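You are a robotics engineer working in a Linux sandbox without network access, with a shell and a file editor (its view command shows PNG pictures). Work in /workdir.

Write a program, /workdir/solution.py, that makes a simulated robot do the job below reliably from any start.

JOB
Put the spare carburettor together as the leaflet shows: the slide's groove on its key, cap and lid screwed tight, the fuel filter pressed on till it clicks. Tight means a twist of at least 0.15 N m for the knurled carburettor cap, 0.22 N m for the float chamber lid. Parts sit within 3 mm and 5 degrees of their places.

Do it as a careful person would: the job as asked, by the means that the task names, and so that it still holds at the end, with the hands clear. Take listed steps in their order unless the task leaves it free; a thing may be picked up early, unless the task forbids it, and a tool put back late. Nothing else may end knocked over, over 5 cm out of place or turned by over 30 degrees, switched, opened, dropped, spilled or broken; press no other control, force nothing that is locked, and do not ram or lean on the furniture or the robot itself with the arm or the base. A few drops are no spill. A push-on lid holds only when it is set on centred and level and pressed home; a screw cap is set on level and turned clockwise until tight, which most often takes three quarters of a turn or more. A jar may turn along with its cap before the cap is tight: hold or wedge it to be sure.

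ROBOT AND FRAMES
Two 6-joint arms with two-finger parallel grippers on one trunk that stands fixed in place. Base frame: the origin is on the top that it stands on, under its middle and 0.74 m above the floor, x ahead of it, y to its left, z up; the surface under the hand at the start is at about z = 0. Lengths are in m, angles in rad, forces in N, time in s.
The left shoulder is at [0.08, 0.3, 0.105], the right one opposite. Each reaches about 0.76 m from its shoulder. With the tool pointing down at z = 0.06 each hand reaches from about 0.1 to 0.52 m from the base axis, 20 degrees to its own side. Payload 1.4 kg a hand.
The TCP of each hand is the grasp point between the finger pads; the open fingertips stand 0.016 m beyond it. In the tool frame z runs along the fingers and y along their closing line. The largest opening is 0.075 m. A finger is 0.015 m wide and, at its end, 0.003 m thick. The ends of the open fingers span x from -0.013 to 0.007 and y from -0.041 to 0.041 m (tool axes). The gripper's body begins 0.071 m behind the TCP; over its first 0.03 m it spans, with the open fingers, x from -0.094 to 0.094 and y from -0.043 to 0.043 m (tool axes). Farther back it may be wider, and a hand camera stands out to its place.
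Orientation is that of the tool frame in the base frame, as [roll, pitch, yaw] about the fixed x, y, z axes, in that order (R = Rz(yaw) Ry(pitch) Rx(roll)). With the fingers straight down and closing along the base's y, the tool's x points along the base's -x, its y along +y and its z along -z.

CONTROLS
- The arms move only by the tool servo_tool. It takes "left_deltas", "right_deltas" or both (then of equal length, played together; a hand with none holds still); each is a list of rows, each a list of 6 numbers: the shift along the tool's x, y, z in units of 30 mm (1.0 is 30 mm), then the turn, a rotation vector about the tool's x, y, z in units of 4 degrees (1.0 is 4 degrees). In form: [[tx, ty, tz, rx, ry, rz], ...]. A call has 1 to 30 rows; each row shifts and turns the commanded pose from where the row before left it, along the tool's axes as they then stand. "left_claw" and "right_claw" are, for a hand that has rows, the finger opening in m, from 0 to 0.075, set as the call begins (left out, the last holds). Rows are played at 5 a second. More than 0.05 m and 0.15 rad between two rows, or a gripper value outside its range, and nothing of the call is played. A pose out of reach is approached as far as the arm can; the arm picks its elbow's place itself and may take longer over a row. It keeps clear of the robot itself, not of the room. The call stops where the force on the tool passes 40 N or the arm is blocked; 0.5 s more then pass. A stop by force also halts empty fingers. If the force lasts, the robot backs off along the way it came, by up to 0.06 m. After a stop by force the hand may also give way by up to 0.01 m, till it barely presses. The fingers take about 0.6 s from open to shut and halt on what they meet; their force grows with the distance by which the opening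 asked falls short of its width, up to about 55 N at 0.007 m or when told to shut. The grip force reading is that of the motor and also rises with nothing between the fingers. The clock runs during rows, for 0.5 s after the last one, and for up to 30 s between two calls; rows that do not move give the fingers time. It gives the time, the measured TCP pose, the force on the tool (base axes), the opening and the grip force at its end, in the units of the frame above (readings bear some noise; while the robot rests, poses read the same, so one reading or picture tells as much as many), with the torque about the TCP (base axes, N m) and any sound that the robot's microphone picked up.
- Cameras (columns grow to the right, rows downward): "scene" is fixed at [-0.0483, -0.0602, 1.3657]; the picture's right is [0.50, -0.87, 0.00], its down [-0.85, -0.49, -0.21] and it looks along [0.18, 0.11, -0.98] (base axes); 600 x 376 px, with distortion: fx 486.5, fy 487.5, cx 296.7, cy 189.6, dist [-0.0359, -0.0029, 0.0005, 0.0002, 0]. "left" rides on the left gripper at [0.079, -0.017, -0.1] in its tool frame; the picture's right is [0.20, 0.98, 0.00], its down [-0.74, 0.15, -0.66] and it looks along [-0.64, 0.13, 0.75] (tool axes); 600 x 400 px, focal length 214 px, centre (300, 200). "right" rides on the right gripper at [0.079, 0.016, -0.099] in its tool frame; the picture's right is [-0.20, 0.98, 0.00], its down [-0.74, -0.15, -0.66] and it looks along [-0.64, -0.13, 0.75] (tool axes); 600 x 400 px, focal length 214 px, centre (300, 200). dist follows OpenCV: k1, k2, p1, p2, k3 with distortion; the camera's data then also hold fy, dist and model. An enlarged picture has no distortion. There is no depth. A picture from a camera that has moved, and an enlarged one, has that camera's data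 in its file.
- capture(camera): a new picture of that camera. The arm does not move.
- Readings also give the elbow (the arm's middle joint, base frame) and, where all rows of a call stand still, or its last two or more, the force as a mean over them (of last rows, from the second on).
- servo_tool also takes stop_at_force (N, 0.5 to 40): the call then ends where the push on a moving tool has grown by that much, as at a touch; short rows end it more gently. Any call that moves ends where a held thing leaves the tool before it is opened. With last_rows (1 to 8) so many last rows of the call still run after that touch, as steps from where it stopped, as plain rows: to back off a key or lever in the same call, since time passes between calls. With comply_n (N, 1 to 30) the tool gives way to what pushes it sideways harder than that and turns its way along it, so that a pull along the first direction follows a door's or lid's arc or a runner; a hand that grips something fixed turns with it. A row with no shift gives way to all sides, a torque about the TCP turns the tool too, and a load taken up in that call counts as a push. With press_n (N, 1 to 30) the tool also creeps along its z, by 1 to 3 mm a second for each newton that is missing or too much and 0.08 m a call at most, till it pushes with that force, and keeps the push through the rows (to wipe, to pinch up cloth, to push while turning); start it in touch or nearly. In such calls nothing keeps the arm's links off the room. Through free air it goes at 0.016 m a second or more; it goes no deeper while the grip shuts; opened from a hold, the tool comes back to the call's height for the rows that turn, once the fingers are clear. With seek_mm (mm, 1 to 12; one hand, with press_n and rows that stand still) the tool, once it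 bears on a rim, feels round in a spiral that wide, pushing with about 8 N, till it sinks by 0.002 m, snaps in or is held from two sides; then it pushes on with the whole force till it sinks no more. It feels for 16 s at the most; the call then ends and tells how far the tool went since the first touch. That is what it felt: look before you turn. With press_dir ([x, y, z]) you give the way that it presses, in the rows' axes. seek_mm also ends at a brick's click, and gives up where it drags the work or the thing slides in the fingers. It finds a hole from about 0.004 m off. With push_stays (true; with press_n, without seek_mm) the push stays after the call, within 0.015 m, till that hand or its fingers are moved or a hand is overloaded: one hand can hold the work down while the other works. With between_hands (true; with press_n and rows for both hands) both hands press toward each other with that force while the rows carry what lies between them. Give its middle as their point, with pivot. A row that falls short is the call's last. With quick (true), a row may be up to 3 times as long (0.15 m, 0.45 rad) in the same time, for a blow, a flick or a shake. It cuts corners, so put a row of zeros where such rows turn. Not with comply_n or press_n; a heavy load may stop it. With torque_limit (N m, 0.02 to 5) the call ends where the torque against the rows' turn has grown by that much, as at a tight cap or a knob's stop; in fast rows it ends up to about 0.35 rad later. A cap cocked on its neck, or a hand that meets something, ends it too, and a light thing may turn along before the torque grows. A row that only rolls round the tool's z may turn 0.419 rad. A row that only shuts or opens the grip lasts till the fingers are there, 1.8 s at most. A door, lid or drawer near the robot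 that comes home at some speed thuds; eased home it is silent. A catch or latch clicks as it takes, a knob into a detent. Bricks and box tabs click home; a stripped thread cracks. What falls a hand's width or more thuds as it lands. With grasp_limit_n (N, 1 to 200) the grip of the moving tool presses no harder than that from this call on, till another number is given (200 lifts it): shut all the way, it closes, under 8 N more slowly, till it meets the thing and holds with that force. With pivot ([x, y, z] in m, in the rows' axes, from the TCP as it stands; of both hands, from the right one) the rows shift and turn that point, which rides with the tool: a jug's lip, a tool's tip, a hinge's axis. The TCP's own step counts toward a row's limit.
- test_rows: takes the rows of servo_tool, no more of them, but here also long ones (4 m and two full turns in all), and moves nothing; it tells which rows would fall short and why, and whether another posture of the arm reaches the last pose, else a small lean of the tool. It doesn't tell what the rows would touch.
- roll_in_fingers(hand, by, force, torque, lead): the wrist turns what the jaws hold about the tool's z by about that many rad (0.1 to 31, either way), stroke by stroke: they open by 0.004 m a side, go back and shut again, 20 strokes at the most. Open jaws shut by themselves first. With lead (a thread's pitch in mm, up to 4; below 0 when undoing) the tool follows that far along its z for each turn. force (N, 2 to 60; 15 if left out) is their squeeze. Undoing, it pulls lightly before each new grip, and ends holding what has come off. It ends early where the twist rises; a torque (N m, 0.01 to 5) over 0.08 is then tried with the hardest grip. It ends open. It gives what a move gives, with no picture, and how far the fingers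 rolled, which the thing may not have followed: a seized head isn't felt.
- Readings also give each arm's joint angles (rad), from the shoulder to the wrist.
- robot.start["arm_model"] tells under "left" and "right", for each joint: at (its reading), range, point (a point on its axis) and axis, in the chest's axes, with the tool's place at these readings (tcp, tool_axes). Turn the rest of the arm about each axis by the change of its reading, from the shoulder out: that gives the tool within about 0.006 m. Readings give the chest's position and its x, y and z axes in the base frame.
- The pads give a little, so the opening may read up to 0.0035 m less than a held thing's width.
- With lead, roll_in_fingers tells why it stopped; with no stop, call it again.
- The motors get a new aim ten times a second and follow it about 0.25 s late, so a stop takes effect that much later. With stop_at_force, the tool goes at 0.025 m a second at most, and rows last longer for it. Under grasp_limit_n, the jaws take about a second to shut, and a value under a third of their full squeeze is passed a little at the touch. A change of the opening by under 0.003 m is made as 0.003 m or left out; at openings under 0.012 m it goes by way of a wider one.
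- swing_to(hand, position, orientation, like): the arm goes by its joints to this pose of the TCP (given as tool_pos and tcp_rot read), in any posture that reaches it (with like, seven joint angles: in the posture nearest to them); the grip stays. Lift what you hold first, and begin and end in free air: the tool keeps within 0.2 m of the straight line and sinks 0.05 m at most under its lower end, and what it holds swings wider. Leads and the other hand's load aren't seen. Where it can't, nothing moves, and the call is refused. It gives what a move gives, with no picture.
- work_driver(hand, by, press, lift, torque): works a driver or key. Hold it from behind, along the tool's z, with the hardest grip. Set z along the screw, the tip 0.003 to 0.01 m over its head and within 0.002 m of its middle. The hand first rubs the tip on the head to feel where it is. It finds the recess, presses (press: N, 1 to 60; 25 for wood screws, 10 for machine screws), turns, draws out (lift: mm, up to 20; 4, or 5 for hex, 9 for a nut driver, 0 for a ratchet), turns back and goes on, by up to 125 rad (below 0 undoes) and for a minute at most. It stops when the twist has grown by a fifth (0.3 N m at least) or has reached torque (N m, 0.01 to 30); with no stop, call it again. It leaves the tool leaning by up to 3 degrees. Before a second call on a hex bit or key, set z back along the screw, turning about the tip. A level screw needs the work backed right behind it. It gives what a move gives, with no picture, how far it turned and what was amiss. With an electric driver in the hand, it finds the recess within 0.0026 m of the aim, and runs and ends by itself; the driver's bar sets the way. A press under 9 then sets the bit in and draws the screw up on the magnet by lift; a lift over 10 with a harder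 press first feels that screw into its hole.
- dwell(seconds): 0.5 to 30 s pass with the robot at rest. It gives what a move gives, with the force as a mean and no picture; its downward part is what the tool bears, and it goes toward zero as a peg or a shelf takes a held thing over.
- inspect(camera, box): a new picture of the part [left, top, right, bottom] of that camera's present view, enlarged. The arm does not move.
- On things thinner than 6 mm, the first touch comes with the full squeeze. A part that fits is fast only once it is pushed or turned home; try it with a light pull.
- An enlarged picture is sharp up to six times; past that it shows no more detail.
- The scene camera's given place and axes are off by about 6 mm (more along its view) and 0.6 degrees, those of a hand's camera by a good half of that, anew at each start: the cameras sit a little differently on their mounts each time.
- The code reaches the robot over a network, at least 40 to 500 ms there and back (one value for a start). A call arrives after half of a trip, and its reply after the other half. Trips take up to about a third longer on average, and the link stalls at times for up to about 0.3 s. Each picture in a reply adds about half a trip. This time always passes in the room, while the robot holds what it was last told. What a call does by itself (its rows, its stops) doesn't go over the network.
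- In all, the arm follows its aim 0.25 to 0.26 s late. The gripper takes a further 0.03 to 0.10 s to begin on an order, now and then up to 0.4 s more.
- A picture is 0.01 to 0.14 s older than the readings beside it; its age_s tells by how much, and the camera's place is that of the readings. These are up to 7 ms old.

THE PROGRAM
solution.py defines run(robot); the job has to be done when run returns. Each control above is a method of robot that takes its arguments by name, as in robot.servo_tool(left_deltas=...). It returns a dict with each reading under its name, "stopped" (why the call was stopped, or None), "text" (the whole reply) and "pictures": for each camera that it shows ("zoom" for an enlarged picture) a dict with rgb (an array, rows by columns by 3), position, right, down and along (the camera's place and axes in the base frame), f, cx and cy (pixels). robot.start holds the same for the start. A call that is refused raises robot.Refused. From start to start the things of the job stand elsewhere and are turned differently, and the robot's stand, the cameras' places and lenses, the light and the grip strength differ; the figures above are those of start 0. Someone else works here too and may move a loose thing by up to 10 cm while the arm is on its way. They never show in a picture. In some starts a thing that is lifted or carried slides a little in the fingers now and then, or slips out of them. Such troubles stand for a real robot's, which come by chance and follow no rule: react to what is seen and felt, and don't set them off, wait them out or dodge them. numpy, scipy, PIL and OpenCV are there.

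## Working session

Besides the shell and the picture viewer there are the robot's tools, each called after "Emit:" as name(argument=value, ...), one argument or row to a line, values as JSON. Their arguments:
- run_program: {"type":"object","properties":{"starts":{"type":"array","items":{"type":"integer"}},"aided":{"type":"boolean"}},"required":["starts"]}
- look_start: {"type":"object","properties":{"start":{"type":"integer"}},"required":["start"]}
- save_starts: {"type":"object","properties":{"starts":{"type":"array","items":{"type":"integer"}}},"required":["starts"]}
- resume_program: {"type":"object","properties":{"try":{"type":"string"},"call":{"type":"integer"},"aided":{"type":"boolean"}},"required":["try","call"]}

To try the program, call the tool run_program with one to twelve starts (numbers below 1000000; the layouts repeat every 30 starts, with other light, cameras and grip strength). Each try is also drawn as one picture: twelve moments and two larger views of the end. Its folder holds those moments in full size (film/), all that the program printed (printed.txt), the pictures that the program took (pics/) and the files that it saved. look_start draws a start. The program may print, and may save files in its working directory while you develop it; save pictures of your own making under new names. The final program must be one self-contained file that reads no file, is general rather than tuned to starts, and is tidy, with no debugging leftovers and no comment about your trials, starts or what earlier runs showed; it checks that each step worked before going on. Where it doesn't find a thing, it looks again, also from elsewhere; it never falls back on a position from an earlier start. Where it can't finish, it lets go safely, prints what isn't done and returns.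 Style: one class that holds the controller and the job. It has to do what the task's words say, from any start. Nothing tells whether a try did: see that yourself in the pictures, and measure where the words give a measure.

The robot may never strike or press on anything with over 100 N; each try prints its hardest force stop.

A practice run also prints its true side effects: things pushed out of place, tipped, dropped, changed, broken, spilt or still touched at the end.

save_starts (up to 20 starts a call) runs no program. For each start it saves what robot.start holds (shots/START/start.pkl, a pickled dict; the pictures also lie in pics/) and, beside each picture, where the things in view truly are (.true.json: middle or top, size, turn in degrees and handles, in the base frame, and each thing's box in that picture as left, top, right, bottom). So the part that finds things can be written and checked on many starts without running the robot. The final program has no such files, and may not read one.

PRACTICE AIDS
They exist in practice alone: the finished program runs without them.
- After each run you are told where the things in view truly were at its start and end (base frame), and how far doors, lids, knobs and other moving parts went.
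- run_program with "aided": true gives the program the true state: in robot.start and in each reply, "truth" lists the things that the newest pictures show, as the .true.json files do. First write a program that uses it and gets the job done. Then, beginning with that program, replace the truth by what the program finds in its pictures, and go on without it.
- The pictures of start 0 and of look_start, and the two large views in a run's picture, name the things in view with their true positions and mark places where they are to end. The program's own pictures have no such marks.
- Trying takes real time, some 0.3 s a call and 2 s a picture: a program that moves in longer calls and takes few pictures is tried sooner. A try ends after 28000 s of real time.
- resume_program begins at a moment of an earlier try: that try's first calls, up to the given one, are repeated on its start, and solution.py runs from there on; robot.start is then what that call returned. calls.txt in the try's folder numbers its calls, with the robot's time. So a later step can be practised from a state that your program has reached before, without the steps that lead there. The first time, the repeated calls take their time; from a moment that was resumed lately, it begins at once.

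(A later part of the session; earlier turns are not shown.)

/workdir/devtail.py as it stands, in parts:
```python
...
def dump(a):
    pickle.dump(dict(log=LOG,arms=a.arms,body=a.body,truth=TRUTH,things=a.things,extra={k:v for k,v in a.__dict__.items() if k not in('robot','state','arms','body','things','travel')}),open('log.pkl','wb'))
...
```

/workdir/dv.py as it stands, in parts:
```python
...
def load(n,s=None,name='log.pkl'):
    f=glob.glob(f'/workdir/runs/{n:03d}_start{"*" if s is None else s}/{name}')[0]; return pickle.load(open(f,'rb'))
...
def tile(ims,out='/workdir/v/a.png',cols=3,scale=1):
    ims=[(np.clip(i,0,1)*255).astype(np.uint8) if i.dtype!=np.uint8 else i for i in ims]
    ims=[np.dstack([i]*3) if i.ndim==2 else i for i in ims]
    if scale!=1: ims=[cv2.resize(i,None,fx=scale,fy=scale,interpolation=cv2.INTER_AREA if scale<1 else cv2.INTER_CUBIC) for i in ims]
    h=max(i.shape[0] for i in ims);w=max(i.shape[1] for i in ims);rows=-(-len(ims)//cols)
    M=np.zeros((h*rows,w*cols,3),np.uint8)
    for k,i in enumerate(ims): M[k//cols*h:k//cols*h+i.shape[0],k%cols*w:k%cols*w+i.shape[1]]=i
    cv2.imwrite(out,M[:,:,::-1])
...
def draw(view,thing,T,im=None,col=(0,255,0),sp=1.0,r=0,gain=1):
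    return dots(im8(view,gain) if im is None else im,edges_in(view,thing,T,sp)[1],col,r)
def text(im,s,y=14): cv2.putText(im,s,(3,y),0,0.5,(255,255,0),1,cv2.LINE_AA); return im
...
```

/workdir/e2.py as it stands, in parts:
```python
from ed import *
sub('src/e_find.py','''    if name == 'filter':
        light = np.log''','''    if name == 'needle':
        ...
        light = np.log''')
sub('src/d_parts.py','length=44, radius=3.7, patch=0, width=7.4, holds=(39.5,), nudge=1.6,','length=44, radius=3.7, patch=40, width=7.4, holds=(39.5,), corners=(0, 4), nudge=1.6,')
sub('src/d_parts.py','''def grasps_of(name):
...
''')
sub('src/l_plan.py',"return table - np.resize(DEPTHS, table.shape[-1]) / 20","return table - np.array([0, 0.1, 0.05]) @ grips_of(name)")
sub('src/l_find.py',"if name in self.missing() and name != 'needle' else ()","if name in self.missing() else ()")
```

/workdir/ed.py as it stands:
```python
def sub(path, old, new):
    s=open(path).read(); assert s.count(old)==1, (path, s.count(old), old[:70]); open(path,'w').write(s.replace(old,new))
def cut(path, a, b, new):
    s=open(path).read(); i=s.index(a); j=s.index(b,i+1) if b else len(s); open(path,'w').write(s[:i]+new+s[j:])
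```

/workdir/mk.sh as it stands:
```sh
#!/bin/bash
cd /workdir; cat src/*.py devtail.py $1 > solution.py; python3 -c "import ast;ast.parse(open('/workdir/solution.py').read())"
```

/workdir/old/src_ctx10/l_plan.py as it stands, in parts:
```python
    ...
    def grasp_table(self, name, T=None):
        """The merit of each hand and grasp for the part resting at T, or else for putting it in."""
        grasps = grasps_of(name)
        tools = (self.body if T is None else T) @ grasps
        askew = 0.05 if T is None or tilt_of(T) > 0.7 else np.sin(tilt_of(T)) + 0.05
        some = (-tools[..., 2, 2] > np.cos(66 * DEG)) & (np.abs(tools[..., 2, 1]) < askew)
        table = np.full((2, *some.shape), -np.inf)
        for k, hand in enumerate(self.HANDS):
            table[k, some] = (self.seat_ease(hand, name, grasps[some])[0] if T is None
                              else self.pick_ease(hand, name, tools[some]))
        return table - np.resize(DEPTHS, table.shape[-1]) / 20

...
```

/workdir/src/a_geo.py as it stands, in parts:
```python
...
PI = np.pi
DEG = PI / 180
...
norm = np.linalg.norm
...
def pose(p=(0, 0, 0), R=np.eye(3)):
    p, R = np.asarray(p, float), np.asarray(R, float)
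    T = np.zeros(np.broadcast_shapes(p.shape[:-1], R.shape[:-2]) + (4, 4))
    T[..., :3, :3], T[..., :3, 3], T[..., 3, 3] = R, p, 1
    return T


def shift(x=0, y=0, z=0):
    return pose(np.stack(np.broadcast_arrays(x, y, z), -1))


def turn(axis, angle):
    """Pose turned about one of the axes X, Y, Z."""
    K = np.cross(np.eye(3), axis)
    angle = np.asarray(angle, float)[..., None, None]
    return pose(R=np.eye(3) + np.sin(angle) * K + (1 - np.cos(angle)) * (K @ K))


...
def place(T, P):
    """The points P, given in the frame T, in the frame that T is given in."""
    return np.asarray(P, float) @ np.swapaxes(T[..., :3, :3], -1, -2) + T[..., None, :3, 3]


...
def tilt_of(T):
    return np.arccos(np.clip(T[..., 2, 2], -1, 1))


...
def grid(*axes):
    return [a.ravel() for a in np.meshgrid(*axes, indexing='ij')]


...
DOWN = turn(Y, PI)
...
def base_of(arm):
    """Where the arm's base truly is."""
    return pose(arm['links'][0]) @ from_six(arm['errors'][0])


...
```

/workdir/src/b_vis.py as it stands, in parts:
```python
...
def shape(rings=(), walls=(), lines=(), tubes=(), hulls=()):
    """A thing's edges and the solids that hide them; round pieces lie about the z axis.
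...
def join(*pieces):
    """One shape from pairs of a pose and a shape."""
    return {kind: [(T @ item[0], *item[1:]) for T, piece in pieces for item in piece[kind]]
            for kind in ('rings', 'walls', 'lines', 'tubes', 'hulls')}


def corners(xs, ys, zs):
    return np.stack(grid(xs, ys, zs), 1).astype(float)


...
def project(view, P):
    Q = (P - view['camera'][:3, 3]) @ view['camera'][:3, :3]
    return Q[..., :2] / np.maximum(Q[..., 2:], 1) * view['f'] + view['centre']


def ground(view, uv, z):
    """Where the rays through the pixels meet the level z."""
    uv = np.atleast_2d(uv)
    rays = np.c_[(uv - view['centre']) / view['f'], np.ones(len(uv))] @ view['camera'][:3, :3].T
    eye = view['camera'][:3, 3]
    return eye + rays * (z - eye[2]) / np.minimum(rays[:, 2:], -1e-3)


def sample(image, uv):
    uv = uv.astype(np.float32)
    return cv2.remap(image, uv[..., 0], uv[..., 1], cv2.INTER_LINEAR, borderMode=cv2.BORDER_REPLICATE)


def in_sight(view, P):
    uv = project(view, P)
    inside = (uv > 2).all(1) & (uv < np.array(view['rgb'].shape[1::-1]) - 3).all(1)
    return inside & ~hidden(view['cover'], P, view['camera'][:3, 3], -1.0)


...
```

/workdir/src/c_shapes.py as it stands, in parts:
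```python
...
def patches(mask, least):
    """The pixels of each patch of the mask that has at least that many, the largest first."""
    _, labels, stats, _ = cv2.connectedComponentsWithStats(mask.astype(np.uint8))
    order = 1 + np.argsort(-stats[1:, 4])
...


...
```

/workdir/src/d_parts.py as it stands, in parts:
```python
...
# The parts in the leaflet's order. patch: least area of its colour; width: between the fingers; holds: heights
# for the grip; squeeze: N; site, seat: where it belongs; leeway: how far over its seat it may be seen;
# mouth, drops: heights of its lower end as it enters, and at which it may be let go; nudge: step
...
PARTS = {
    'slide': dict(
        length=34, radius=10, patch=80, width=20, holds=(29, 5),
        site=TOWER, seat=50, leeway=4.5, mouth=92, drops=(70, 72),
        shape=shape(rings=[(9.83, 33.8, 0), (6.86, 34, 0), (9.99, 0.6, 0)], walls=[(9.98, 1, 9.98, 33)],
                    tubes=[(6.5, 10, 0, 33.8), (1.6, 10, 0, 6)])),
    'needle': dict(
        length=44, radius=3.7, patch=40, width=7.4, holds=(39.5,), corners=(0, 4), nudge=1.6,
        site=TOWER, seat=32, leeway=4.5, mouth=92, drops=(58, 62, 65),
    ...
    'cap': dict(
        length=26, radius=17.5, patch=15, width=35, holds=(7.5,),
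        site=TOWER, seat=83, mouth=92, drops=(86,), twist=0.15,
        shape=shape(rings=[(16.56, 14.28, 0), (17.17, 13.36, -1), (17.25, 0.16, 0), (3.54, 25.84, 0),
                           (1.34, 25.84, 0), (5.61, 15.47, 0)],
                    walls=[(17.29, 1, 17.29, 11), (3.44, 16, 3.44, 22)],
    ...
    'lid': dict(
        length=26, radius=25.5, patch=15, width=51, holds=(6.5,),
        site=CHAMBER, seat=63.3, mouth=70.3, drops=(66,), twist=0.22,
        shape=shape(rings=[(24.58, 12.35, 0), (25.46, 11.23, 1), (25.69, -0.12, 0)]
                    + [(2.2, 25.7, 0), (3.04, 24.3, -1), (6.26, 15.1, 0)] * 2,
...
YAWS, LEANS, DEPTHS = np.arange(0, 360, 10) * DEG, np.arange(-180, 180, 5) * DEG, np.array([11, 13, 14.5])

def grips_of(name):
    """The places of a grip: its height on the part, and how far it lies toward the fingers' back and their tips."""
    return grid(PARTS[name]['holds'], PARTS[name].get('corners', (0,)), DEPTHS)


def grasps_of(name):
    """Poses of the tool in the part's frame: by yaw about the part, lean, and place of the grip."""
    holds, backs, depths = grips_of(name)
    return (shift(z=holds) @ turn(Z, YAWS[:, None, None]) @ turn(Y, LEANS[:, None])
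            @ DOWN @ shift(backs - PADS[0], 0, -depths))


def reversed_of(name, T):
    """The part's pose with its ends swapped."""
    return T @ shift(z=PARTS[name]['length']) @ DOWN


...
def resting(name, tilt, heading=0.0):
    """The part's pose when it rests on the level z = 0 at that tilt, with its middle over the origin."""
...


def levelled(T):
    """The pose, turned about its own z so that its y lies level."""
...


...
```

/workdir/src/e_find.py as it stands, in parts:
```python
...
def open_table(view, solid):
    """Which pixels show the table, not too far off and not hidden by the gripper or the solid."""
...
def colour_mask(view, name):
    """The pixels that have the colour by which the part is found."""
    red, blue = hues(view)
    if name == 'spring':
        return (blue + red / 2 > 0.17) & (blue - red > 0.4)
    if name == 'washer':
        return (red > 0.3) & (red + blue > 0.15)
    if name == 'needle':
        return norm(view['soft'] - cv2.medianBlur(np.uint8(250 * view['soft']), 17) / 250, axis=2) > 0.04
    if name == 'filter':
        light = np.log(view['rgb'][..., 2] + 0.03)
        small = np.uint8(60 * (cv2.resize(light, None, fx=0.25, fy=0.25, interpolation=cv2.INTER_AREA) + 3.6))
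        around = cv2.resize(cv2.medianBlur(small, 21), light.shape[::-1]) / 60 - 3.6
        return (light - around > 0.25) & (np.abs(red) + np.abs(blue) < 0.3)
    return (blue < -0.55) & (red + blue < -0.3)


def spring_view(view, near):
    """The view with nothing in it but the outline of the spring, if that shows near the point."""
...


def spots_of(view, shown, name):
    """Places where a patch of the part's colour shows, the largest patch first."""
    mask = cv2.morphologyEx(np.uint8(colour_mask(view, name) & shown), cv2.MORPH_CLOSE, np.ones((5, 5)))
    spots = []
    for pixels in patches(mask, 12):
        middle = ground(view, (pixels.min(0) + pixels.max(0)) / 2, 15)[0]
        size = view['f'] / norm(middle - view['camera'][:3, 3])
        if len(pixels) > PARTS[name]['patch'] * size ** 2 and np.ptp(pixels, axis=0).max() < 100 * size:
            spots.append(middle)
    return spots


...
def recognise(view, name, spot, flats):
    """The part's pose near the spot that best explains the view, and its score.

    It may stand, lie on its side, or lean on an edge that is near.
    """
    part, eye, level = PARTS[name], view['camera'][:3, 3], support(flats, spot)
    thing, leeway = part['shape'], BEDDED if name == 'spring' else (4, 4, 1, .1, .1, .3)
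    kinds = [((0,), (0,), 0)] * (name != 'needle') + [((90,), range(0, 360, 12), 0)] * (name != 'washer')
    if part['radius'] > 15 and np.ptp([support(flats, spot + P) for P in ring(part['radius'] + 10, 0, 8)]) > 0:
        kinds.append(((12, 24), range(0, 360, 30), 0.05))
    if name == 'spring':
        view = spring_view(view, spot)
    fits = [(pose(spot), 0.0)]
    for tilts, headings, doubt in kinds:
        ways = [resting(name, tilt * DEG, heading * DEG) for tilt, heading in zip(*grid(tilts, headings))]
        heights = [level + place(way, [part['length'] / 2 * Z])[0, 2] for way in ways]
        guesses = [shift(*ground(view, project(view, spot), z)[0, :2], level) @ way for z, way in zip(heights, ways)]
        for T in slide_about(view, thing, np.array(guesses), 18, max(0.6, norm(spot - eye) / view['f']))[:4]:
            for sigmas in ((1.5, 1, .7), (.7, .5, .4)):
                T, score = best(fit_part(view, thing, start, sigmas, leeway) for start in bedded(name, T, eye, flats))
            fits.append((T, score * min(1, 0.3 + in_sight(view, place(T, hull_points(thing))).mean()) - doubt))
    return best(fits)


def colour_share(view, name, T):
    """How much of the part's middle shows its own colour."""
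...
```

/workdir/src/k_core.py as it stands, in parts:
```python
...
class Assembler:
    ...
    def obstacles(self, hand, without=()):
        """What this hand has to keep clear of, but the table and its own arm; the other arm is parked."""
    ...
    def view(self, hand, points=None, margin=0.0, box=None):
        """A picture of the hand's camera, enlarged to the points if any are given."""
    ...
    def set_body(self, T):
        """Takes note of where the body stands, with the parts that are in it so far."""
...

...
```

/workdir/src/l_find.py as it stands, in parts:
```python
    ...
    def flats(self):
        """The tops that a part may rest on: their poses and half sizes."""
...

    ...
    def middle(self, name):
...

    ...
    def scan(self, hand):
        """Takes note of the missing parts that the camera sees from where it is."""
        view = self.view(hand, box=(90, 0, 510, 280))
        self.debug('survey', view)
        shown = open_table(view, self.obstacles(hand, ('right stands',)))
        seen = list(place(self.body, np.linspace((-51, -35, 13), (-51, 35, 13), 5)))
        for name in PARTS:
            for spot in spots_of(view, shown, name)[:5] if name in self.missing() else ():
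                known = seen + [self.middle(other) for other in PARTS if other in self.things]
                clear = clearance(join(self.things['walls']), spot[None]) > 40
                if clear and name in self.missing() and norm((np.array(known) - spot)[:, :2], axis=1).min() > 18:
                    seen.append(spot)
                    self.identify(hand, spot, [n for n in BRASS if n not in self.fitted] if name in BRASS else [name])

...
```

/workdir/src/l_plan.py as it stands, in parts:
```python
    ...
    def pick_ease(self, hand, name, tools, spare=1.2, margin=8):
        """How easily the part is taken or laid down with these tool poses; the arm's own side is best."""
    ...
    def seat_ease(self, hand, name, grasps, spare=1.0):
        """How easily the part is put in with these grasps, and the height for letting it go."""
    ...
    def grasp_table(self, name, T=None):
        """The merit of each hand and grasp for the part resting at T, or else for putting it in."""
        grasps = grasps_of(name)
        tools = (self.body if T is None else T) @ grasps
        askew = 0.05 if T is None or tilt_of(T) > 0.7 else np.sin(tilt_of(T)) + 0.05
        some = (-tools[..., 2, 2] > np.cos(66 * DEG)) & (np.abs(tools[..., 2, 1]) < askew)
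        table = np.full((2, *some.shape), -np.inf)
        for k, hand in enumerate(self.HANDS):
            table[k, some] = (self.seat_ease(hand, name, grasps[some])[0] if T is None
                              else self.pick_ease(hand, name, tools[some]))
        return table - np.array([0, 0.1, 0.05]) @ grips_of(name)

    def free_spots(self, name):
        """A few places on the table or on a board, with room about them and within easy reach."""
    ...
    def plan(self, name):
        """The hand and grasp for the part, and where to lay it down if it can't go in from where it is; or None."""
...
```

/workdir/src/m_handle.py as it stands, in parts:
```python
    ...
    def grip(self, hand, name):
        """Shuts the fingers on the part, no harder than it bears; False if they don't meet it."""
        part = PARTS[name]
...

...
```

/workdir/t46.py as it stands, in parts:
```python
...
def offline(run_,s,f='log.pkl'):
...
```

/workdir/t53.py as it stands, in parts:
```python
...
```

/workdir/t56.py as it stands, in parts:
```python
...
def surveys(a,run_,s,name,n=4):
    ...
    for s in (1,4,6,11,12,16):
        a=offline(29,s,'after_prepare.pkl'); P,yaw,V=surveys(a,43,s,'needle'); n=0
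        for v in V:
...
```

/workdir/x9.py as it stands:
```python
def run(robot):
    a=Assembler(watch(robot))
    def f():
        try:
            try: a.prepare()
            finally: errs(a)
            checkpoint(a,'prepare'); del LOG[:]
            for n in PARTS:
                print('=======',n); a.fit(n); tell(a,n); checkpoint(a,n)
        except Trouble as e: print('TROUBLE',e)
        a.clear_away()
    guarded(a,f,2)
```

View /workdir/v/a.png

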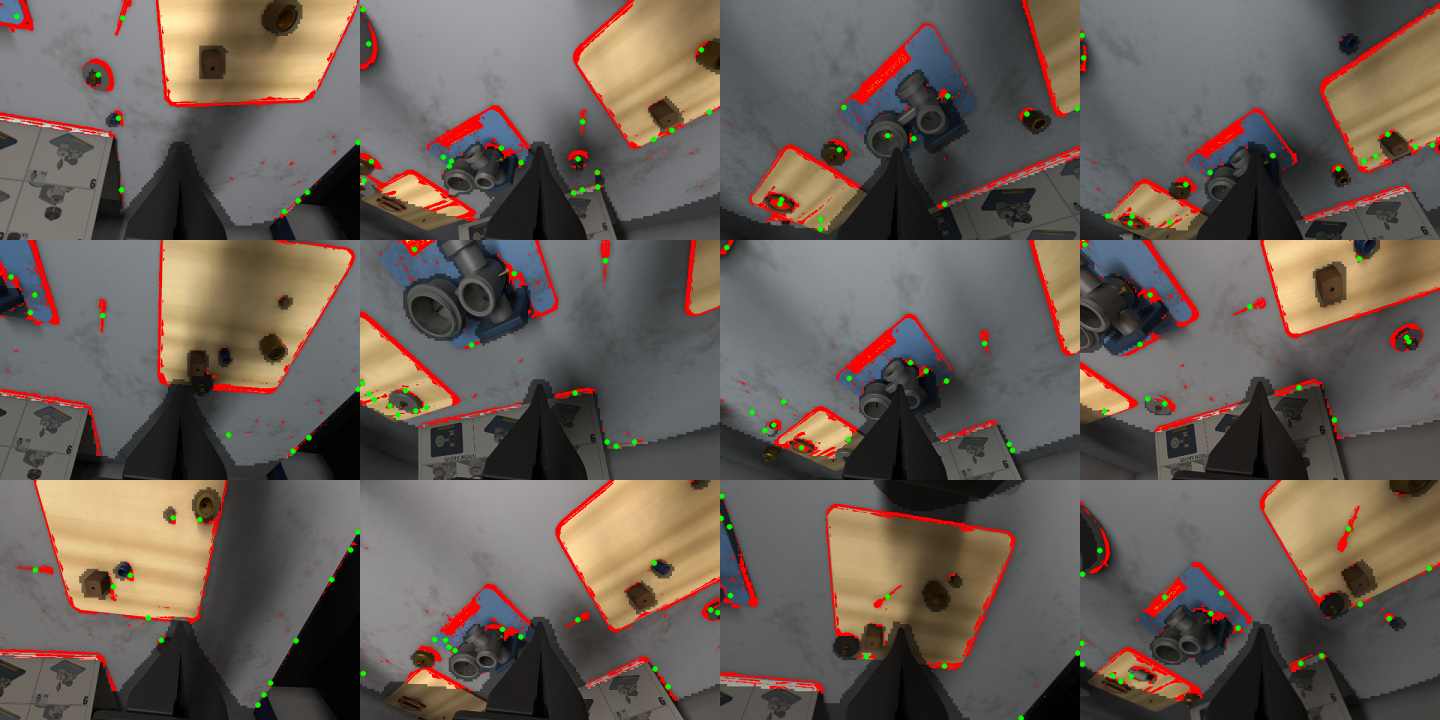

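```bash
cd /workdir && cat > e3.py <<'E'
from ed import *
sub('src/e_find.py','''    if name == 'needle':
        return norm(view['soft'] - cv2.medianBlur(np.uint8(250 * view['soft']), 17) / 250, axis=2) > 0.04
''','')
sub('src/e_find.py','''def spots_of(view, shown, name):
    """Places where a patch of the part's colour shows, the largest patch first."""
''','''def needle_spots(view, shown):
    """Places where the picture's fine detail has the outline of the lying needle, the likeliest first."""
    fine = norm(view['soft'] - cv2.medianBlur(np.uint8(250 * view['soft']), 17) / 250, axis=2)
    cells = view['camera'][:3, 3] * (1, 1, 0) + corners(*[np.arange(-400, 400)] * 2, (8,)).reshape(800, 800, 3)
    detail = sample(np.float32(np.pad((np.minimum(fine / 0.06, 1) * shown)[1:-1, 1:-1], 1)), project(view, cells))
    merit, spots = 0, []
    for yaw in np.arange(0, 360, 6) * DEG:
        x, y, _ = place(turn(Z, yaw), corners(*[np.arange(-32, 33)] * 2, (0,))).T.reshape(3, 65, 65)
        inside = (abs(x) < 22) & (abs(y) < np.where(x > 12, 4, 1.5))
        about = (abs(x) < 31) & (abs(y) < 9) & ~((abs(x) < 24) & (abs(y) < np.where(x > 9, 6, 3.5)))
        merit = np.maximum(merit, cv2.filter2D(detail, -1, np.float32(inside / inside.sum() - 2 * about / about.sum())))
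    while merit.max() > 0.3:
        spots.append(cells.reshape(-1, 3)[merit.argmax()])
        if DBG: print('%.2f'%merit.max(),end=' ')
        merit[norm(cells - spots[-1], axis=2) < 40] = 0
    return spots


def spots_of(view, shown, name):
    """Places where a patch of the part's colour shows, the largest patch first."""
    if name == 'needle':
        return needle_spots(view, shown)
''')
sub('src/d_parts.py','patch=40, width=7.4','width=7.4')
E
python3 e3.py; ./mk.sh x9.py; cat > t57.py <<'E'
from t56 import *
import t46; t46.DBG=1
for s in (1,4,6,11,12,16):
    a=offline(29,s,'after_prepare.pkl'); P,yaw,V=surveys(a,43,s,'needle'); del a.things['needle']
    for v in V:
        shown=open_table(v,a.obstacles('left',('right stands',))); t=time.time(); sp=spots_of(v,shown,'needle')
        known=np.array([a.middle(o) for o in PARTS if o in a.things])
        print(s,in_sight(v,P[None])[0],[('*' if norm((p-P)[:2])<18 else 'k' if norm((known-p)[:,:2],axis=1).min()<18 else '?') for p in sp],round(time.time()-t,1))
    a.fitted=['slide']; a.set_body(a.body); a.things.pop('slide')
    g=grasps_of('needle'); o=[]
    for lean in range(-95,-45,5):
        k=list(np.round(LEANS/DEG)).index(lean); G=g[:,k].reshape(-1,4,4)
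        m=np.array([a.seat_ease(h,'needle',G)[0] for h in a.HANDS]).reshape(2,36,6)+np.radians(-lean)
        o.append('%d:%s/%d'%(lean,np.round(m.max((0,1))[[2,5]],1),(m.max(2)>-np.inf).sum()))
    print('  seat',*o)
    if s==1:
      for lean in range(-95,-45,5):
        k=list(np.round(LEANS/DEG)).index(lean); T=shift(300,180)@resting('needle',PI/2,YAWS)
        print(lean,np.round([a.pick_ease('left','needle',(T[:,None]@g[[0,18],k,j]).reshape(-1,4,4)).max() for j in range(6)],2))
E
python3 t57.py
```

```text
0.57 0.53 0.50 0.46 0.38 0.36 0.35 0.33 0.32 0.30 1 True ['*', '?', '?', '?', '?', '?', '?', 'k', 'k', '?'] 1.2
0.51 0.46 0.43 0.43 0.42 0.39 0.38 0.37 0.36 0.36 0.35 0.33 0.32 0.31 1 True ['?', '?', '?', '?', '?', '?', '*', '?', '?', '?', '?', '?', '?', '?'] 1.3
  seat -95:[-inf -inf]/0 -90:[-inf -inf]/0 -85:[-0.1 -inf]/6 -80:[ -0. -inf]/18 -75:[  0. -inf]/21 -70:[ 0.1 -1.1]/23 -65:[ 0.1 -0.3]/29 -60:[ 0.2 -0.3]/29 -55:[ 0.2 -0.2]/30 -50:[ 0.2 -0.2]/30
-95 [-inf -inf 0.54 -inf -inf 0.49]
-90 [-inf 0.39 0.7  -inf 0.39 0.7 ]
-85 [ -inf  -inf  0.54  -inf -0.02  0.58]
-80 [-inf -inf 0.37 -inf -inf 0.46]
-75 [ -inf  -inf -0.21  -inf  -inf  0.35]
-70 [-inf -inf -inf -inf -inf 0.23]
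-65 [-inf -inf -inf -inf -inf 0.12]
-60 [-inf -inf -inf -inf -inf 0.01]
-55 [ -inf  -inf  -inf  -inf  -inf -0.16]
-50 [-inf -inf -inf -inf -inf -inf]
0.52 0.45 0.39 0.35 0.34 0.33 0.30 4 False ['?', '?', '?', '?', '?', '?', 'k'] 1.2
0.51 0.49 0.42 0.40 0.38 0.31 0.30 4 False ['?', '?', '?', '?', '?', '?', '?'] 1.2
  seat -95:[-inf -inf]/0 -90:[-inf -inf]/0 -85:[-0.1 -inf]/10 -80:[ -0. -inf]/24 -75:[  0. -inf]/28 -70:[ 0.1 -1.1]/29 -65:[ 0.1 -0.3]/29 -60:[ 0.2 -0.3]/30 -55:[ 0.2 -0.2]/30 -50:[ 0.2 -0.2]/31
0.60 0.52 0.49 0.45 0.41 0.40 0.36 0.35 0.34 0.33 0.31 6 True ['*', '?', '?', '?', '?', '?', '?', '?', '?', '?', '?'] 1.3
0.52 0.51 0.50 0.48 0.39 0.36 0.34 0.34 0.32 6 True ['?', '?', '?', '*', '?', '?', '?', '?', '?'] 1.2
0.53 0.50 0.40 0.40 0.38 0.35 0.33 0.32 6 True ['?', '?', '*', '?', '?', '?', '?', '?'] 1.2
  seat -95:[-inf -inf]/0 -90:[-inf -inf]/0 -85:[-0.1 -inf]/16 -80:[ -0. -inf]/27 -75:[  0. -inf]/29 -70:[ 0.1 -1.1]/29 -65:[ 0.1 -0.3]/29 -60:[ 0.2 -0.3]/29 -55:[ 0.2 -0.2]/30 -50:[ 0.2 -0.2]/31
0.58 0.51 0.51 0.51 0.47 0.47 0.44 0.43 0.36 0.35 0.33 0.32 11 True ['?', '?', '?', '?', '?', '*', '?', '?', '?', '?', 'k', '?'] 1.2
0.44 0.43 0.43 0.39 0.39 0.39 0.35 0.35 0.33 0.32 0.31 11 True ['?', '?', '*', '?', '?', '?', '?', '?', '?', 'k', '?'] 1.2
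0.48 0.43 0.42 0.41 0.40 0.38 0.38 0.34 0.34 0.31 11 True ['?', '?', '?', '?', '?', '*', 'k', 'k', '?', '?'] 1.2
  seat -95:[-inf -inf]/0 -90:[-inf -inf]/0 -85:[-0.1 -inf]/17 -80:[ -0. -inf]/26 -75:[  0. -inf]/27 -70:[ 0.1 -1.1]/30 -65:[ 0.1 -0.3]/30 -60:[ 0.2 -0.3]/30 -55:[ 0.2 -0.2]/30 -50:[ 0.2 -0.2]/31
0.54 0.52 0.47 0.44 0.43 0.39 0.39 0.34 0.33 0.32 0.30 12 True ['k', '*', '?', '?', '?', '?', '?', '?', '?', '?', '?'] 1.2
0.53 0.43 0.41 0.39 0.38 0.36 0.35 0.35 0.33 0.32 0.31 0.30 12 True ['*', '?', '?', '?', 'k', '?', '?', '?', '?', 'k', '?', 'k'] 1.2
  seat -95:[-inf -inf]/0 -90:[-inf -inf]/0 -85:[-0.4 -inf]/4 -80:[ -0. -inf]/13 -75:[  0. -inf]/19 -70:[ 0.1 -1.1]/20 -65:[ 0.1 -0.3]/19 -60:[ 0.2 -0.3]/20 -55:[ 0.2 -0.2]/20 -50:[ 0.2 -0.2]/22
0.45 0.41 0.39 0.34 0.34 0.34 16 True ['?', '?', '?', '?', '?', '?'] 1.1
  seat -95:[-inf -inf]/0 -90:[-inf -inf]/0 -85:[-0.1 -inf]/19 -80:[ -0. -inf]/28 -75:[  0. -inf]/28 -70:[ 0.1 -1.1]/28 -65:[ 0.1 -0.3]/30 -60:[ 0.2 -0.3]/31 -55:[ 0.2 -0.2]/32 -50:[ 0.2 -0.2]/32
```

```bash
cd /workdir && cat > e4.py <<'E'
from ed import *
cut('src/e_find.py','def needle_spots','def spots_of','''def needle_spots(view, shown):
    """Places where a patch of fine detail has the size of the lying needle."""
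    fine = norm(view['soft'] - cv2.medianBlur(np.uint8(250 * view['soft']), 17) / 250, axis=2) * shown
    boxes = [cv2.minAreaRect(np.float32(ground(view, pixels, 8)[:, :2]))
             for level in (0.1, 0.06, 0.04) for pixels in patches(fine > level, 30)]
    boxes.sort(key=lambda box: norm(np.sort(box[1]) - (9, 44)))
    return [np.r_[middle, 8] for middle, size, _ in boxes if 6 < min(size) < 16 and 32 < max(size) < 56]


''')
cut('src/d_parts.py','def grips_of','def reversed_of','''def grasps_of(name):
    """Poses of the tool in the part's frame: by yaw about the part, lean, and place of the grip."""
    holds, depths = grid(PARTS[name]['holds'], DEPTHS)
    return shift(z=holds) @ turn(Z, YAWS[:, None, None]) @ turn(Y, LEANS[:, None]) @ DOWN @ shift(2, 0, -depths)


''')
sub('src/d_parts.py',' corners=(0, 4),','')
sub('src/l_plan.py',"return table - np.array([0, 0.1, 0.05]) @ grips_of(name)","return table - np.resize(DEPTHS, table.shape[-1]) / 20")
sub('src/l_plan.py',"        some = (-tools[..., 2, 2] > np.cos(66 * DEG))","        lean = (86 if name == 'needle' and T is None else 66) * DEG\n        some = (-tools[..., 2, 2] > np.cos(lean))")
E
python3 e4.py; grep -n "def spots_of" -B3 -A4 src/e_find.py | head -20; ./mk.sh x9.py; cat > t57.py <<'E'
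from t56 import *
for s in (1,4,6,11,12,16):
    a=offline(29,s,'after_prepare.pkl'); P,yaw,V=surveys(a,43,s,'needle'); del a.things['needle']
    for v in V:
        shown=open_table(v,a.obstacles('left',('right stands',))); t=time.time(); sp=spots_of(v,shown,'needle')
        known=np.array([a.middle(o) for o in PARTS if o in a.things])
        print(s,in_sight(v,P[None])[0],[('*' if norm((p-P)[:2])<18 else 'k' if norm((known-p)[:,:2],axis=1).min()<18 else '?') for p in sp],round(time.time()-t,1))
    a.fitted=['slide']; a.set_body(a.body); a.things.pop('slide')
    a.things['needle']=(pose(P*(1,1,0)+(0,0,9*(P[2]>8)))@resting('needle',PI/2,(yaw+90)*DEG),PARTS['needle']['shape']); t=time.time(); a.plan('needle'); print('   time',time.time()-t)
E
python3 t57.py
```

```text
89-    return [np.r_[middle, 8] for middle, size, _ in boxes if 6 < min(size) < 16 and 32 < max(size) < 56]
90-
91-
92:def spots_of(view, shown, name):
93-    """Places where a patch of the part's colour shows, the largest patch first."""
94-    if name == 'needle':
95-        return needle_spots(view, shown)
96-    mask = cv2.morphologyEx(np.uint8(colour_mask(view, name) & shown), cv2.MORPH_CLOSE, np.ones((5, 5)))
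1 True ['*', '*', '*', '?'] 0.0
1 True ['*', '?', '?', '?', '?'] 0.0
    0 #0 plan needle left [180.  90.] 2 -3.77 -0.02 (array([371.  , 119.05,   3.66]), array([-0.5 , -0.87,  0.  ]))
   time 10.613726615905762
4 False ['?', '?', '?'] 0.0
4 False ['?', '?', '?', '?', '?'] 0.0
    0 #0 plan needle right [  0. -95.] 2 -3.84 -0.19 (array([171.  , -79.05,   3.66]), array([-0.5 ,  0.87,  0.  ]))
   time 11.231151819229126
6 True ['*', '?', '*', '*', '?'] 0.0
6 True ['?', 'k', '?', '*', '?', '?', '*'] 0.0
6 True ['*', '?', '*', '?', '?'] 0.0
    0 #0 plan needle left [  0. -85.] 2 -2.77 -0.32 None
   time 11.4599769115448
11 True ['*', '*', '*', '?', '?', '?', '?'] 0.0
11 True ['*', '*', '?', '*'] 0.0
11 True ['*', '?', '?'] 0.0
    0 #0 plan needle left [  0. -95.] 2 -3.84 -0.19 (array([296.85, 174.14,  12.66]), array([-0.77, -0.64,  0.  ]))
   time 11.986882448196411
12 True ['*', '*', '?', '?', '?', '?', '?'] 0.0
12 True ['*', '?', '*', '?', '?', '?'] 0.0
    0 #0 plan needle left [  0. -80.] 2 -2.90 -0.43 None
   time 11.285891771316528
16 True ['?', '?'] 0.0
    0 #0 plan needle left [  0. -85.] 2 -2.47 -0.19 None
   time 4.689723253250122
```

```bash
cd /workdir && cat > t58.py <<'E'
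from t56 import *
ims=[]
for s,n in ((6,'cap'),(12,'lid')):
    a=offline(29,s,'after_prepare.pkl'); P,yaw,V=surveys(a,43,s,n); V=[v for v in V if in_sight(v,P[None])[0]]
    V.sort(key=lambda v:norm(P-v['camera'][:3,3])); print(len(V))
    pickle.dump((P,V[:14]),open(f'v/upside_{n}.pkl','wb'))
    for v in V[:12]:
        u,w=project(v,P).round().astype(int); im=np.pad(dv.im8(v,1.3),((50,50),(50,50),(0,0)))[w:w+100,u:u+100]
        ims.append(dv.text(cv2.resize(im,None,fx=2.2,fy=2.2,interpolation=cv2.INTER_CUBIC),'%d d%.0f'%(s,norm(P-v['camera'][:3,3]))))
dv.tile(ims,cols=6)
E
python3 t58.py
```

```text
22
14
```

View /workdir/v/a.png

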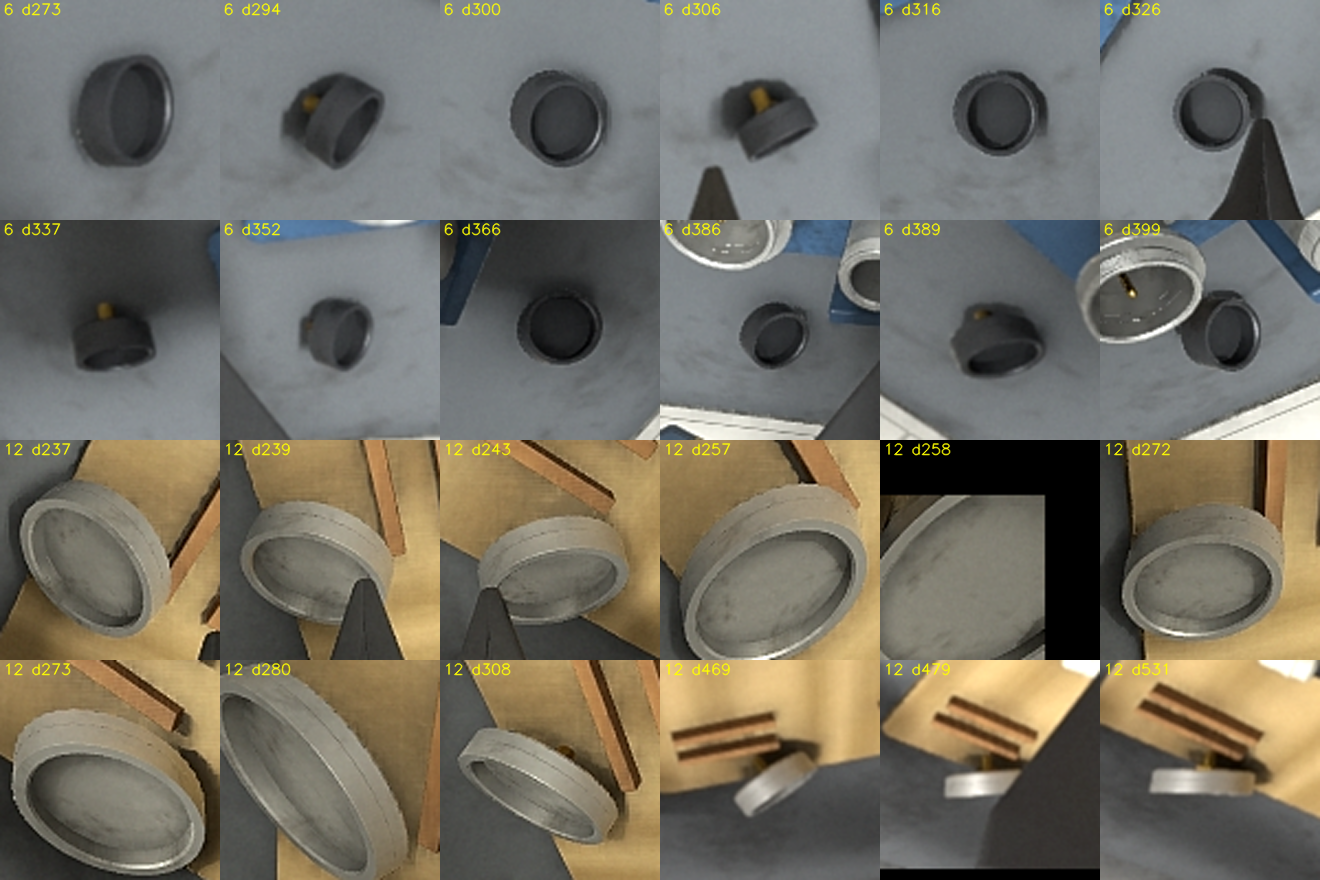

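```bash
cd /workdir && cat > e5.py <<'E'
from ed import *
sub('src/d_parts.py','''(17.25, 0.16, 0), (3.54, 25.84, 0),
                           (1.34, 25.84, 0), (5.61, 15.47, 0)],''','''(17.25, 0.16, 0), (14.3, 0.16, 0),
                           (3.54, 25.84, 0), (1.34, 25.84, 0), (5.61, 15.47, 0)],''')
sub('src/d_parts.py','(25.46, 11.23, 1), (25.69, -0.12, 0)]','(25.46, 11.23, 1), (25.69, -0.12, 0), (21.5, -0.12, 0)]')
sub('src/d_parts.py','width=35, holds=(7.5,),','width=35, holds=(7.5,), upset=137,')
sub('src/d_parts.py','width=51, holds=(6.5,),','width=51, holds=(6.5,), upset=149,')
sub('src/d_parts.py','''# for the grip; squeeze: N; site, seat: where it belongs;''','''# for the grip; squeeze: N; upset: degrees of tilt when upside down; site, seat: where it belongs;''')
sub('src/e_find.py','''    if name == 'spring':
        view = spring_view(view, spot)
    fits''','''    if 'upset' in part:
        kinds.append(((part['upset'],), range(0, 360, 12), 0.03))
    if name == 'spring':
        view = spring_view(view, spot)
    fits''')
sub('src/e_find.py','It may stand, lie on its side, or lean on an edge that is near.','It may stand, lie on its side or upside down, or lean on an edge that is near.')
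E
python3 e5.py; ./mk.sh x9.py; cat > t59.py <<'E'
from t56 import *
ims=[]
for s,n in ((6,'cap'),(12,'lid')):
    a=offline(29,s,'after_prepare.pkl'); P,V=pickle.load(open(f'v/upside_{n}.pkl','rb')); a.things.pop(n); K=None
    for k,v in enumerate(V):
        shown=open_table(v,a.obstacles('left',('right stands',))); sp=[p for p in spots_of(v,shown,n) if norm((p-P)[:2])<30]
        T,sc=recognise(v,n,sp[0] if sp else P+(5,5,-5),a.flats())
        print(n,len(sp),'d%.0f %.2f'%(norm(P-v['camera'][:3,3]),sc),place(T,[13*Z])[0]-P,T[:3,2],'%.0f'%(tilt_of(T)/DEG),'%.2f'%colour_share(v,n,T))
        if k==0: K=T
        u,w=project(v,P).round().astype(int); im=np.pad(dv.draw(v,PARTS[n]['shape'],T,gain=1.3,sp=2),((50,50),(50,50),(0,0)))[w:w+100,u:u+100]
        if k<9: ims.append(cv2.resize(im,None,fx=2.2,fy=2.2,interpolation=cv2.INTER_CUBIC))
    for m in list(PARTS)[:list(PARTS).index(n)]: a.fitted.append(m); a.things.pop(m)
    a.set_body(a.body); a.things[n]=(K,PARTS[n]['shape']); p=a.plan(n)
    if p: a.things[n]=(p[2],PARTS[n]['shape']); a.plan(n)
dv.tile(ims,cols=6)
E
python3 t59.py
```

```text
cap 0 d273 0.54 [ 2.33  0.78 -1.41] [ 0.2  -0.63 -0.75] 139 1.00
cap 0 d294 0.51 [ 2.51  2.31 -1.53] [ 0.17 -0.7  -0.69] 134 1.00
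cap 0 d300 0.54 [ 1.06 -0.95  0.72] [ 0.13 -0.76 -0.64] 130 1.00
cap 1 d306 0.37 [ 2.89 -7.01  4.16] [-0.26 -0.96  0.06] 86 0.92
cap 0 d316 0.51 [0.86 3.24 1.31] [ 0.42 -0.38 -0.82] 146 1.00
cap 0 d326 0.51 [ 1.   -0.3  -0.74] [ 0.31 -0.56 -0.77] 140 1.00
cap 1 d337 0.28 [2.11 5.74 0.14] [ 0.39  0.64 -0.66] 131 0.92
cap 0 d352 0.39 [-9.21  0.84  4.58] [-0.99 -0.1   0.06] 86 1.00
cap 0 d366 0.41 [1.51 3.46 1.02] [ 0.46 -0.57 -0.68] 133 1.00
cap 0 d386 0.49 [ 0.48 -1.78 -0.78] [ 0.09 -0.74 -0.66] 131 1.00
cap 0 d389 0.36 [-2.5   2.65  3.45] [-0.6  -0.8   0.03] 88 1.00
cap 0 d399 0.50 [ 0.35 -0.07 -0.97] [ 0.19 -0.63 -0.76] 139 1.00
cap 0 d408 0.34 [-1.64  0.93  0.63] [ 0.63  0.4  -0.67] 132 0.99
cap 1 d412 0.35 [1.61 2.99 3.72] [-0.04  0.18  0.98] 11 0.92
    0 #0 plan cap right [180.  95.] 0 -1.95 -0.34 (array([153.5 , -48.74,  17.09]), array([ 0.5 , -0.87,  0.  ]))
    0 #0 plan cap right [180.  45.] 0 -0.94 -0.37 None
lid 0 d237 0.55 [ 1.52 -0.09 -2.  ] [-0.38  0.32 -0.87] 150 1.00
lid 0 d239 0.54 [-0.09 -2.4  -1.41] [-0.4   0.31 -0.86] 149 1.00
lid 0 d243 0.49 [ 0.69 -2.57 -0.93] [-0.4   0.32 -0.86] 149 0.97
lid 0 d257 0.48 [ 2.51 -3.37 -1.  ] [-0.39  0.31 -0.87] 150 1.00
lid 0 d258 0.66 [ 2.05 -1.02 -0.4 ] [-0.4   0.3  -0.86] 150 1.00
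lid 0 d272 0.50 [ 3.06 -2.05 -1.23] [-0.39  0.32 -0.87] 150 1.00
lid 0 d273 0.60 [ 1.41 -2.64 -1.09] [-0.38  0.31 -0.87] 150 0.92
lid 0 d280 0.46 [ 1.62  0.01 -1.84] [-0.38  0.32 -0.87] 150 0.97
lid 0 d308 0.48 [ 2.18 -0.83 -1.24] [-0.38  0.33 -0.86] 150 0.96
lid 1 d469 0.48 [-2.21 -0.62  1.94] [-0.41  0.28 -0.87] 150 0.74
lid 0 d479 0.44 [-1.1  -4.99  0.76] [-0.37  0.38 -0.85] 148 1.00
lid 1 d531 0.49 [-1.93  0.95  2.61] [-0.4   0.34 -0.85] 148 0.75
lid 0 d574 0.54 [ -5.39 -15.57  -7.56] [-0.41  0.42 -0.81] 144 0.68
lid 0 d612 0.52 [-7.62 16.51  9.14] [-0.39  0.26 -0.89] 152 0.74
    0 #0 NO PLAN
```

View /workdir/v/a.png

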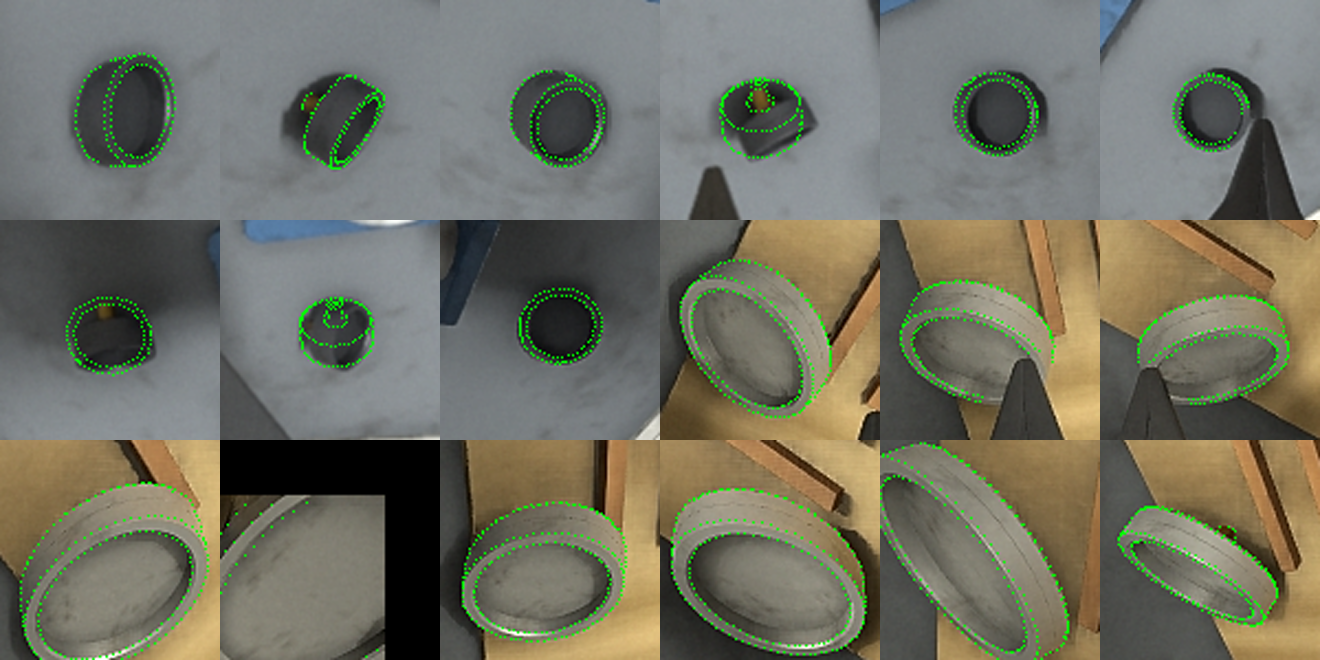

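```bash
cd /workdir && cat > t60.py <<'E'
from t56 import *
def sized(view, shown, want, k=17):
    fine = norm(view['soft'] - cv2.medianBlur(np.uint8(250 * view['soft']), k) / 250, axis=2) * shown
    boxes = [cv2.minAreaRect(np.float32(ground(view, pixels, 12)[:, :2])) for level in (0.1, 0.06, 0.04) for pixels in patches(fine > level, 30)]
    off=lambda box:norm(np.log((np.sort(box[1])+.1)/want))
    return [np.r_[b[0],12] for b in sorted(boxes,key=off) if off(b)<.45],fine
ims=[]
for s,n,want in ((6,'cap',(34,38)),(12,'lid',(50,55))):
    a=offline(29,s,'after_prepare.pkl'); P,V=pickle.load(open(f'v/upside_{n}.pkl','rb')); a.things.pop(n)
    for k in (17,31,61):
      o=[]
      for i,v in enumerate(V[:12]):
        shown=open_table(v,a.obstacles('left',('right stands',))); sp,fine=sized(v,shown,want,k)
        known=np.array([a.middle(o) for o in PARTS if o in a.things])
        o.append(''.join('*' if norm((p-P)[:2])<18 else 'k' if norm((known-p)[:,:2],axis=1).min()<18 else '?' for p in sp) or '-')
      print(n,k,*o)
a=offline(29,12,'after_prepare.pkl'); v=V[0]; T,sc=recognise(v,'lid',P,a.flats())
for m in list(PARTS)[:6]: a.fitted.append(m); a.things.pop(m)
a.set_body(a.body); print(T[:3,3],[base_of(x)[:2,3] for x in a.arms.values()])
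def leans(tb): return {int(LEANS[k]/DEG):round(tb[:,:,k].max(),1) for k in range(72) if tb[:,:,k].max()>-np.inf}
print(leans(a.grasp_table('lid',levelled(T)))); a.things.pop('right stands'); print(leans(a.grasp_table('lid',levelled(T))))
for sp in a.free_spots('lid')[3:5]:
    print(sp,leans(np.max([a.grasp_table('lid',pose(sp)@resting('lid',PI/2,y)) for y in YAWS[::2]],0)))
print(leans(a.grasp_table('lid')))
E
python3 t60.py
```

```text
cap 17 - - ** ?*??? *** ???k * ** **? k* * -
cap 31 *??* ***? *** **?*??? ??*** ???kk*** * k*?** *? *k ?* ?
cap 61 *?*??? **????? ?*** ?*????*? ?*??* ???kkk*?? *?? k***? ?* k??*k - ??
lid 17 - - - - - - - ?? - - ? -
lid 31 - - - - - - * ?? * ? ? -
lid 61 - - * - - - ?? ?? *?? ? ????? ??
[ 236.97 -325.62   30.27] [array([ 57.2 , 293.31]), array([  65.58, -301.53])]
{-180: np.float64(-2.4), 145: np.float64(-0.9), 150: np.float64(-0.4), 155: np.float64(-0.2), 160: np.float64(-0.1), 165: np.float64(-0.4), 170: np.float64(-0.6), 175: np.float64(-1.0)}
{-180: np.float64(-2.4), 145: np.float64(-0.9), 150: np.float64(-0.4), 155: np.float64(-0.2), 160: np.float64(-0.1), 165: np.float64(-0.4), 170: np.float64(-0.6), 175: np.float64(-1.0)}
[320. -60.   0.] {-145: np.float64(-1.1), -140: np.float64(-0.5), -135: np.float64(-0.4), -130: np.float64(-0.3), -125: np.float64(-0.2), -119: np.float64(-0.1), -115: np.float64(-0.0), -110: np.float64(0.1), -105: np.float64(0.2), -100: np.float64(0.2), -95: np.float64(0.3), -90: np.float64(0.3), -85: np.float64(0.3), -80: np.float64(0.2), -75: np.float64(0.2), -70: np.float64(0.1), -65: np.float64(-0.0), -59: np.float64(-0.1), -55: np.float64(-0.2), -50: np.float64(-0.3), -45: np.float64(-0.9), 35: np.float64(-1.1), 40: np.float64(-0.5), 45: np.float64(-0.4), 50: np.float64(-0.3), 55: np.float64(-0.2), 59: np.float64(-0.1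), 65: np.float64(-0.0), 70: np.float64(0.1), 75: np.float64(0.2), 80: np.float64(0.2), 85: np.float64(0.3), 90: np.float64(0.3), 95: np.float64(0.3), 100: np.float64(0.2), 105: np.float64(0.2), 110: np.float64(0.1), 115: np.float64(-0.1), 119: np.float64(-0.1), 125: np.float64(-0.2), 130: np.float64(-0.3), 135: np.float64(-0.9)}
[ 320. -440.    0.] {-145: np.float64(-1.1), -140: np.float64(-0.5), -135: np.float64(-0.4), -130: np.float64(-0.3), -125: np.float64(-0.2), -119: np.float64(-0.1), -115: np.float64(-0.0), -110: np.float64(0.1), -105: np.float64(0.2), -100: np.float64(0.2), -95: np.float64(0.3), -90: np.float64(0.4), -85: np.float64(0.2), -80: np.float64(0.2), -75: np.float64(0.2), -70: np.float64(0.1), -65: np.float64(-0.0), -59: np.float64(-0.1), -55: np.float64(-0.2), -50: np.float64(-0.3), -45: np.float64(-0.5), 35: np.float64(-1.1), 40: np.float64(-0.5), 45: np.float64(-0.4), 50: np.float64(-0.3), 55: np.float64(-0.2), 59: np.float64(-0.1), 65: np.float64(-0.0), 70: np.float64(0.1), 75: np.float64(0.2), 80: np.float64(0.2), 85: np.float64(0.3), 90: np.float64(0.4), 95: np.float64(0.3), 100: np.float64(0.2), 105: np.float64(0.2), 110: np.float64(0.1), 115: np.float64(-0.0), 119: np.float64(-0.1), 125: np.float64(-0.2), 130: np.float64(-0.3), 135: np.float64(-0.5)}
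{-65: np.float64(-1.3), -59: np.float64(-1.2), -55: np.float64(-1.1), -50: np.float64(-1.0), -45: np.float64(-0.8), -40: np.float64(-0.7), -35: np.float64(-0.6), -29: np.float64(-0.4), -25: np.float64(-0.3), -20: np.float64(-0.2), -14: np.float64(-0.1), -10: np.float64(0.0), -5: np.float64(0.1), 0: np.float64(0.1), 5: np.float64(0.1), 10: np.float64(-0.0), 14: np.float64(-0.1), 20: np.float64(-0.2), 25: np.float64(-0.3), 29: np.float64(-0.4), 35: np.float64(-0.6), 40: np.float64(-0.7), 45: np.float64(-0.8), 50: np.float64(-1.0), 55: np.float64(-1.3), 59: np.float64(-1.7), 65: np.float64(-3.3)}
```

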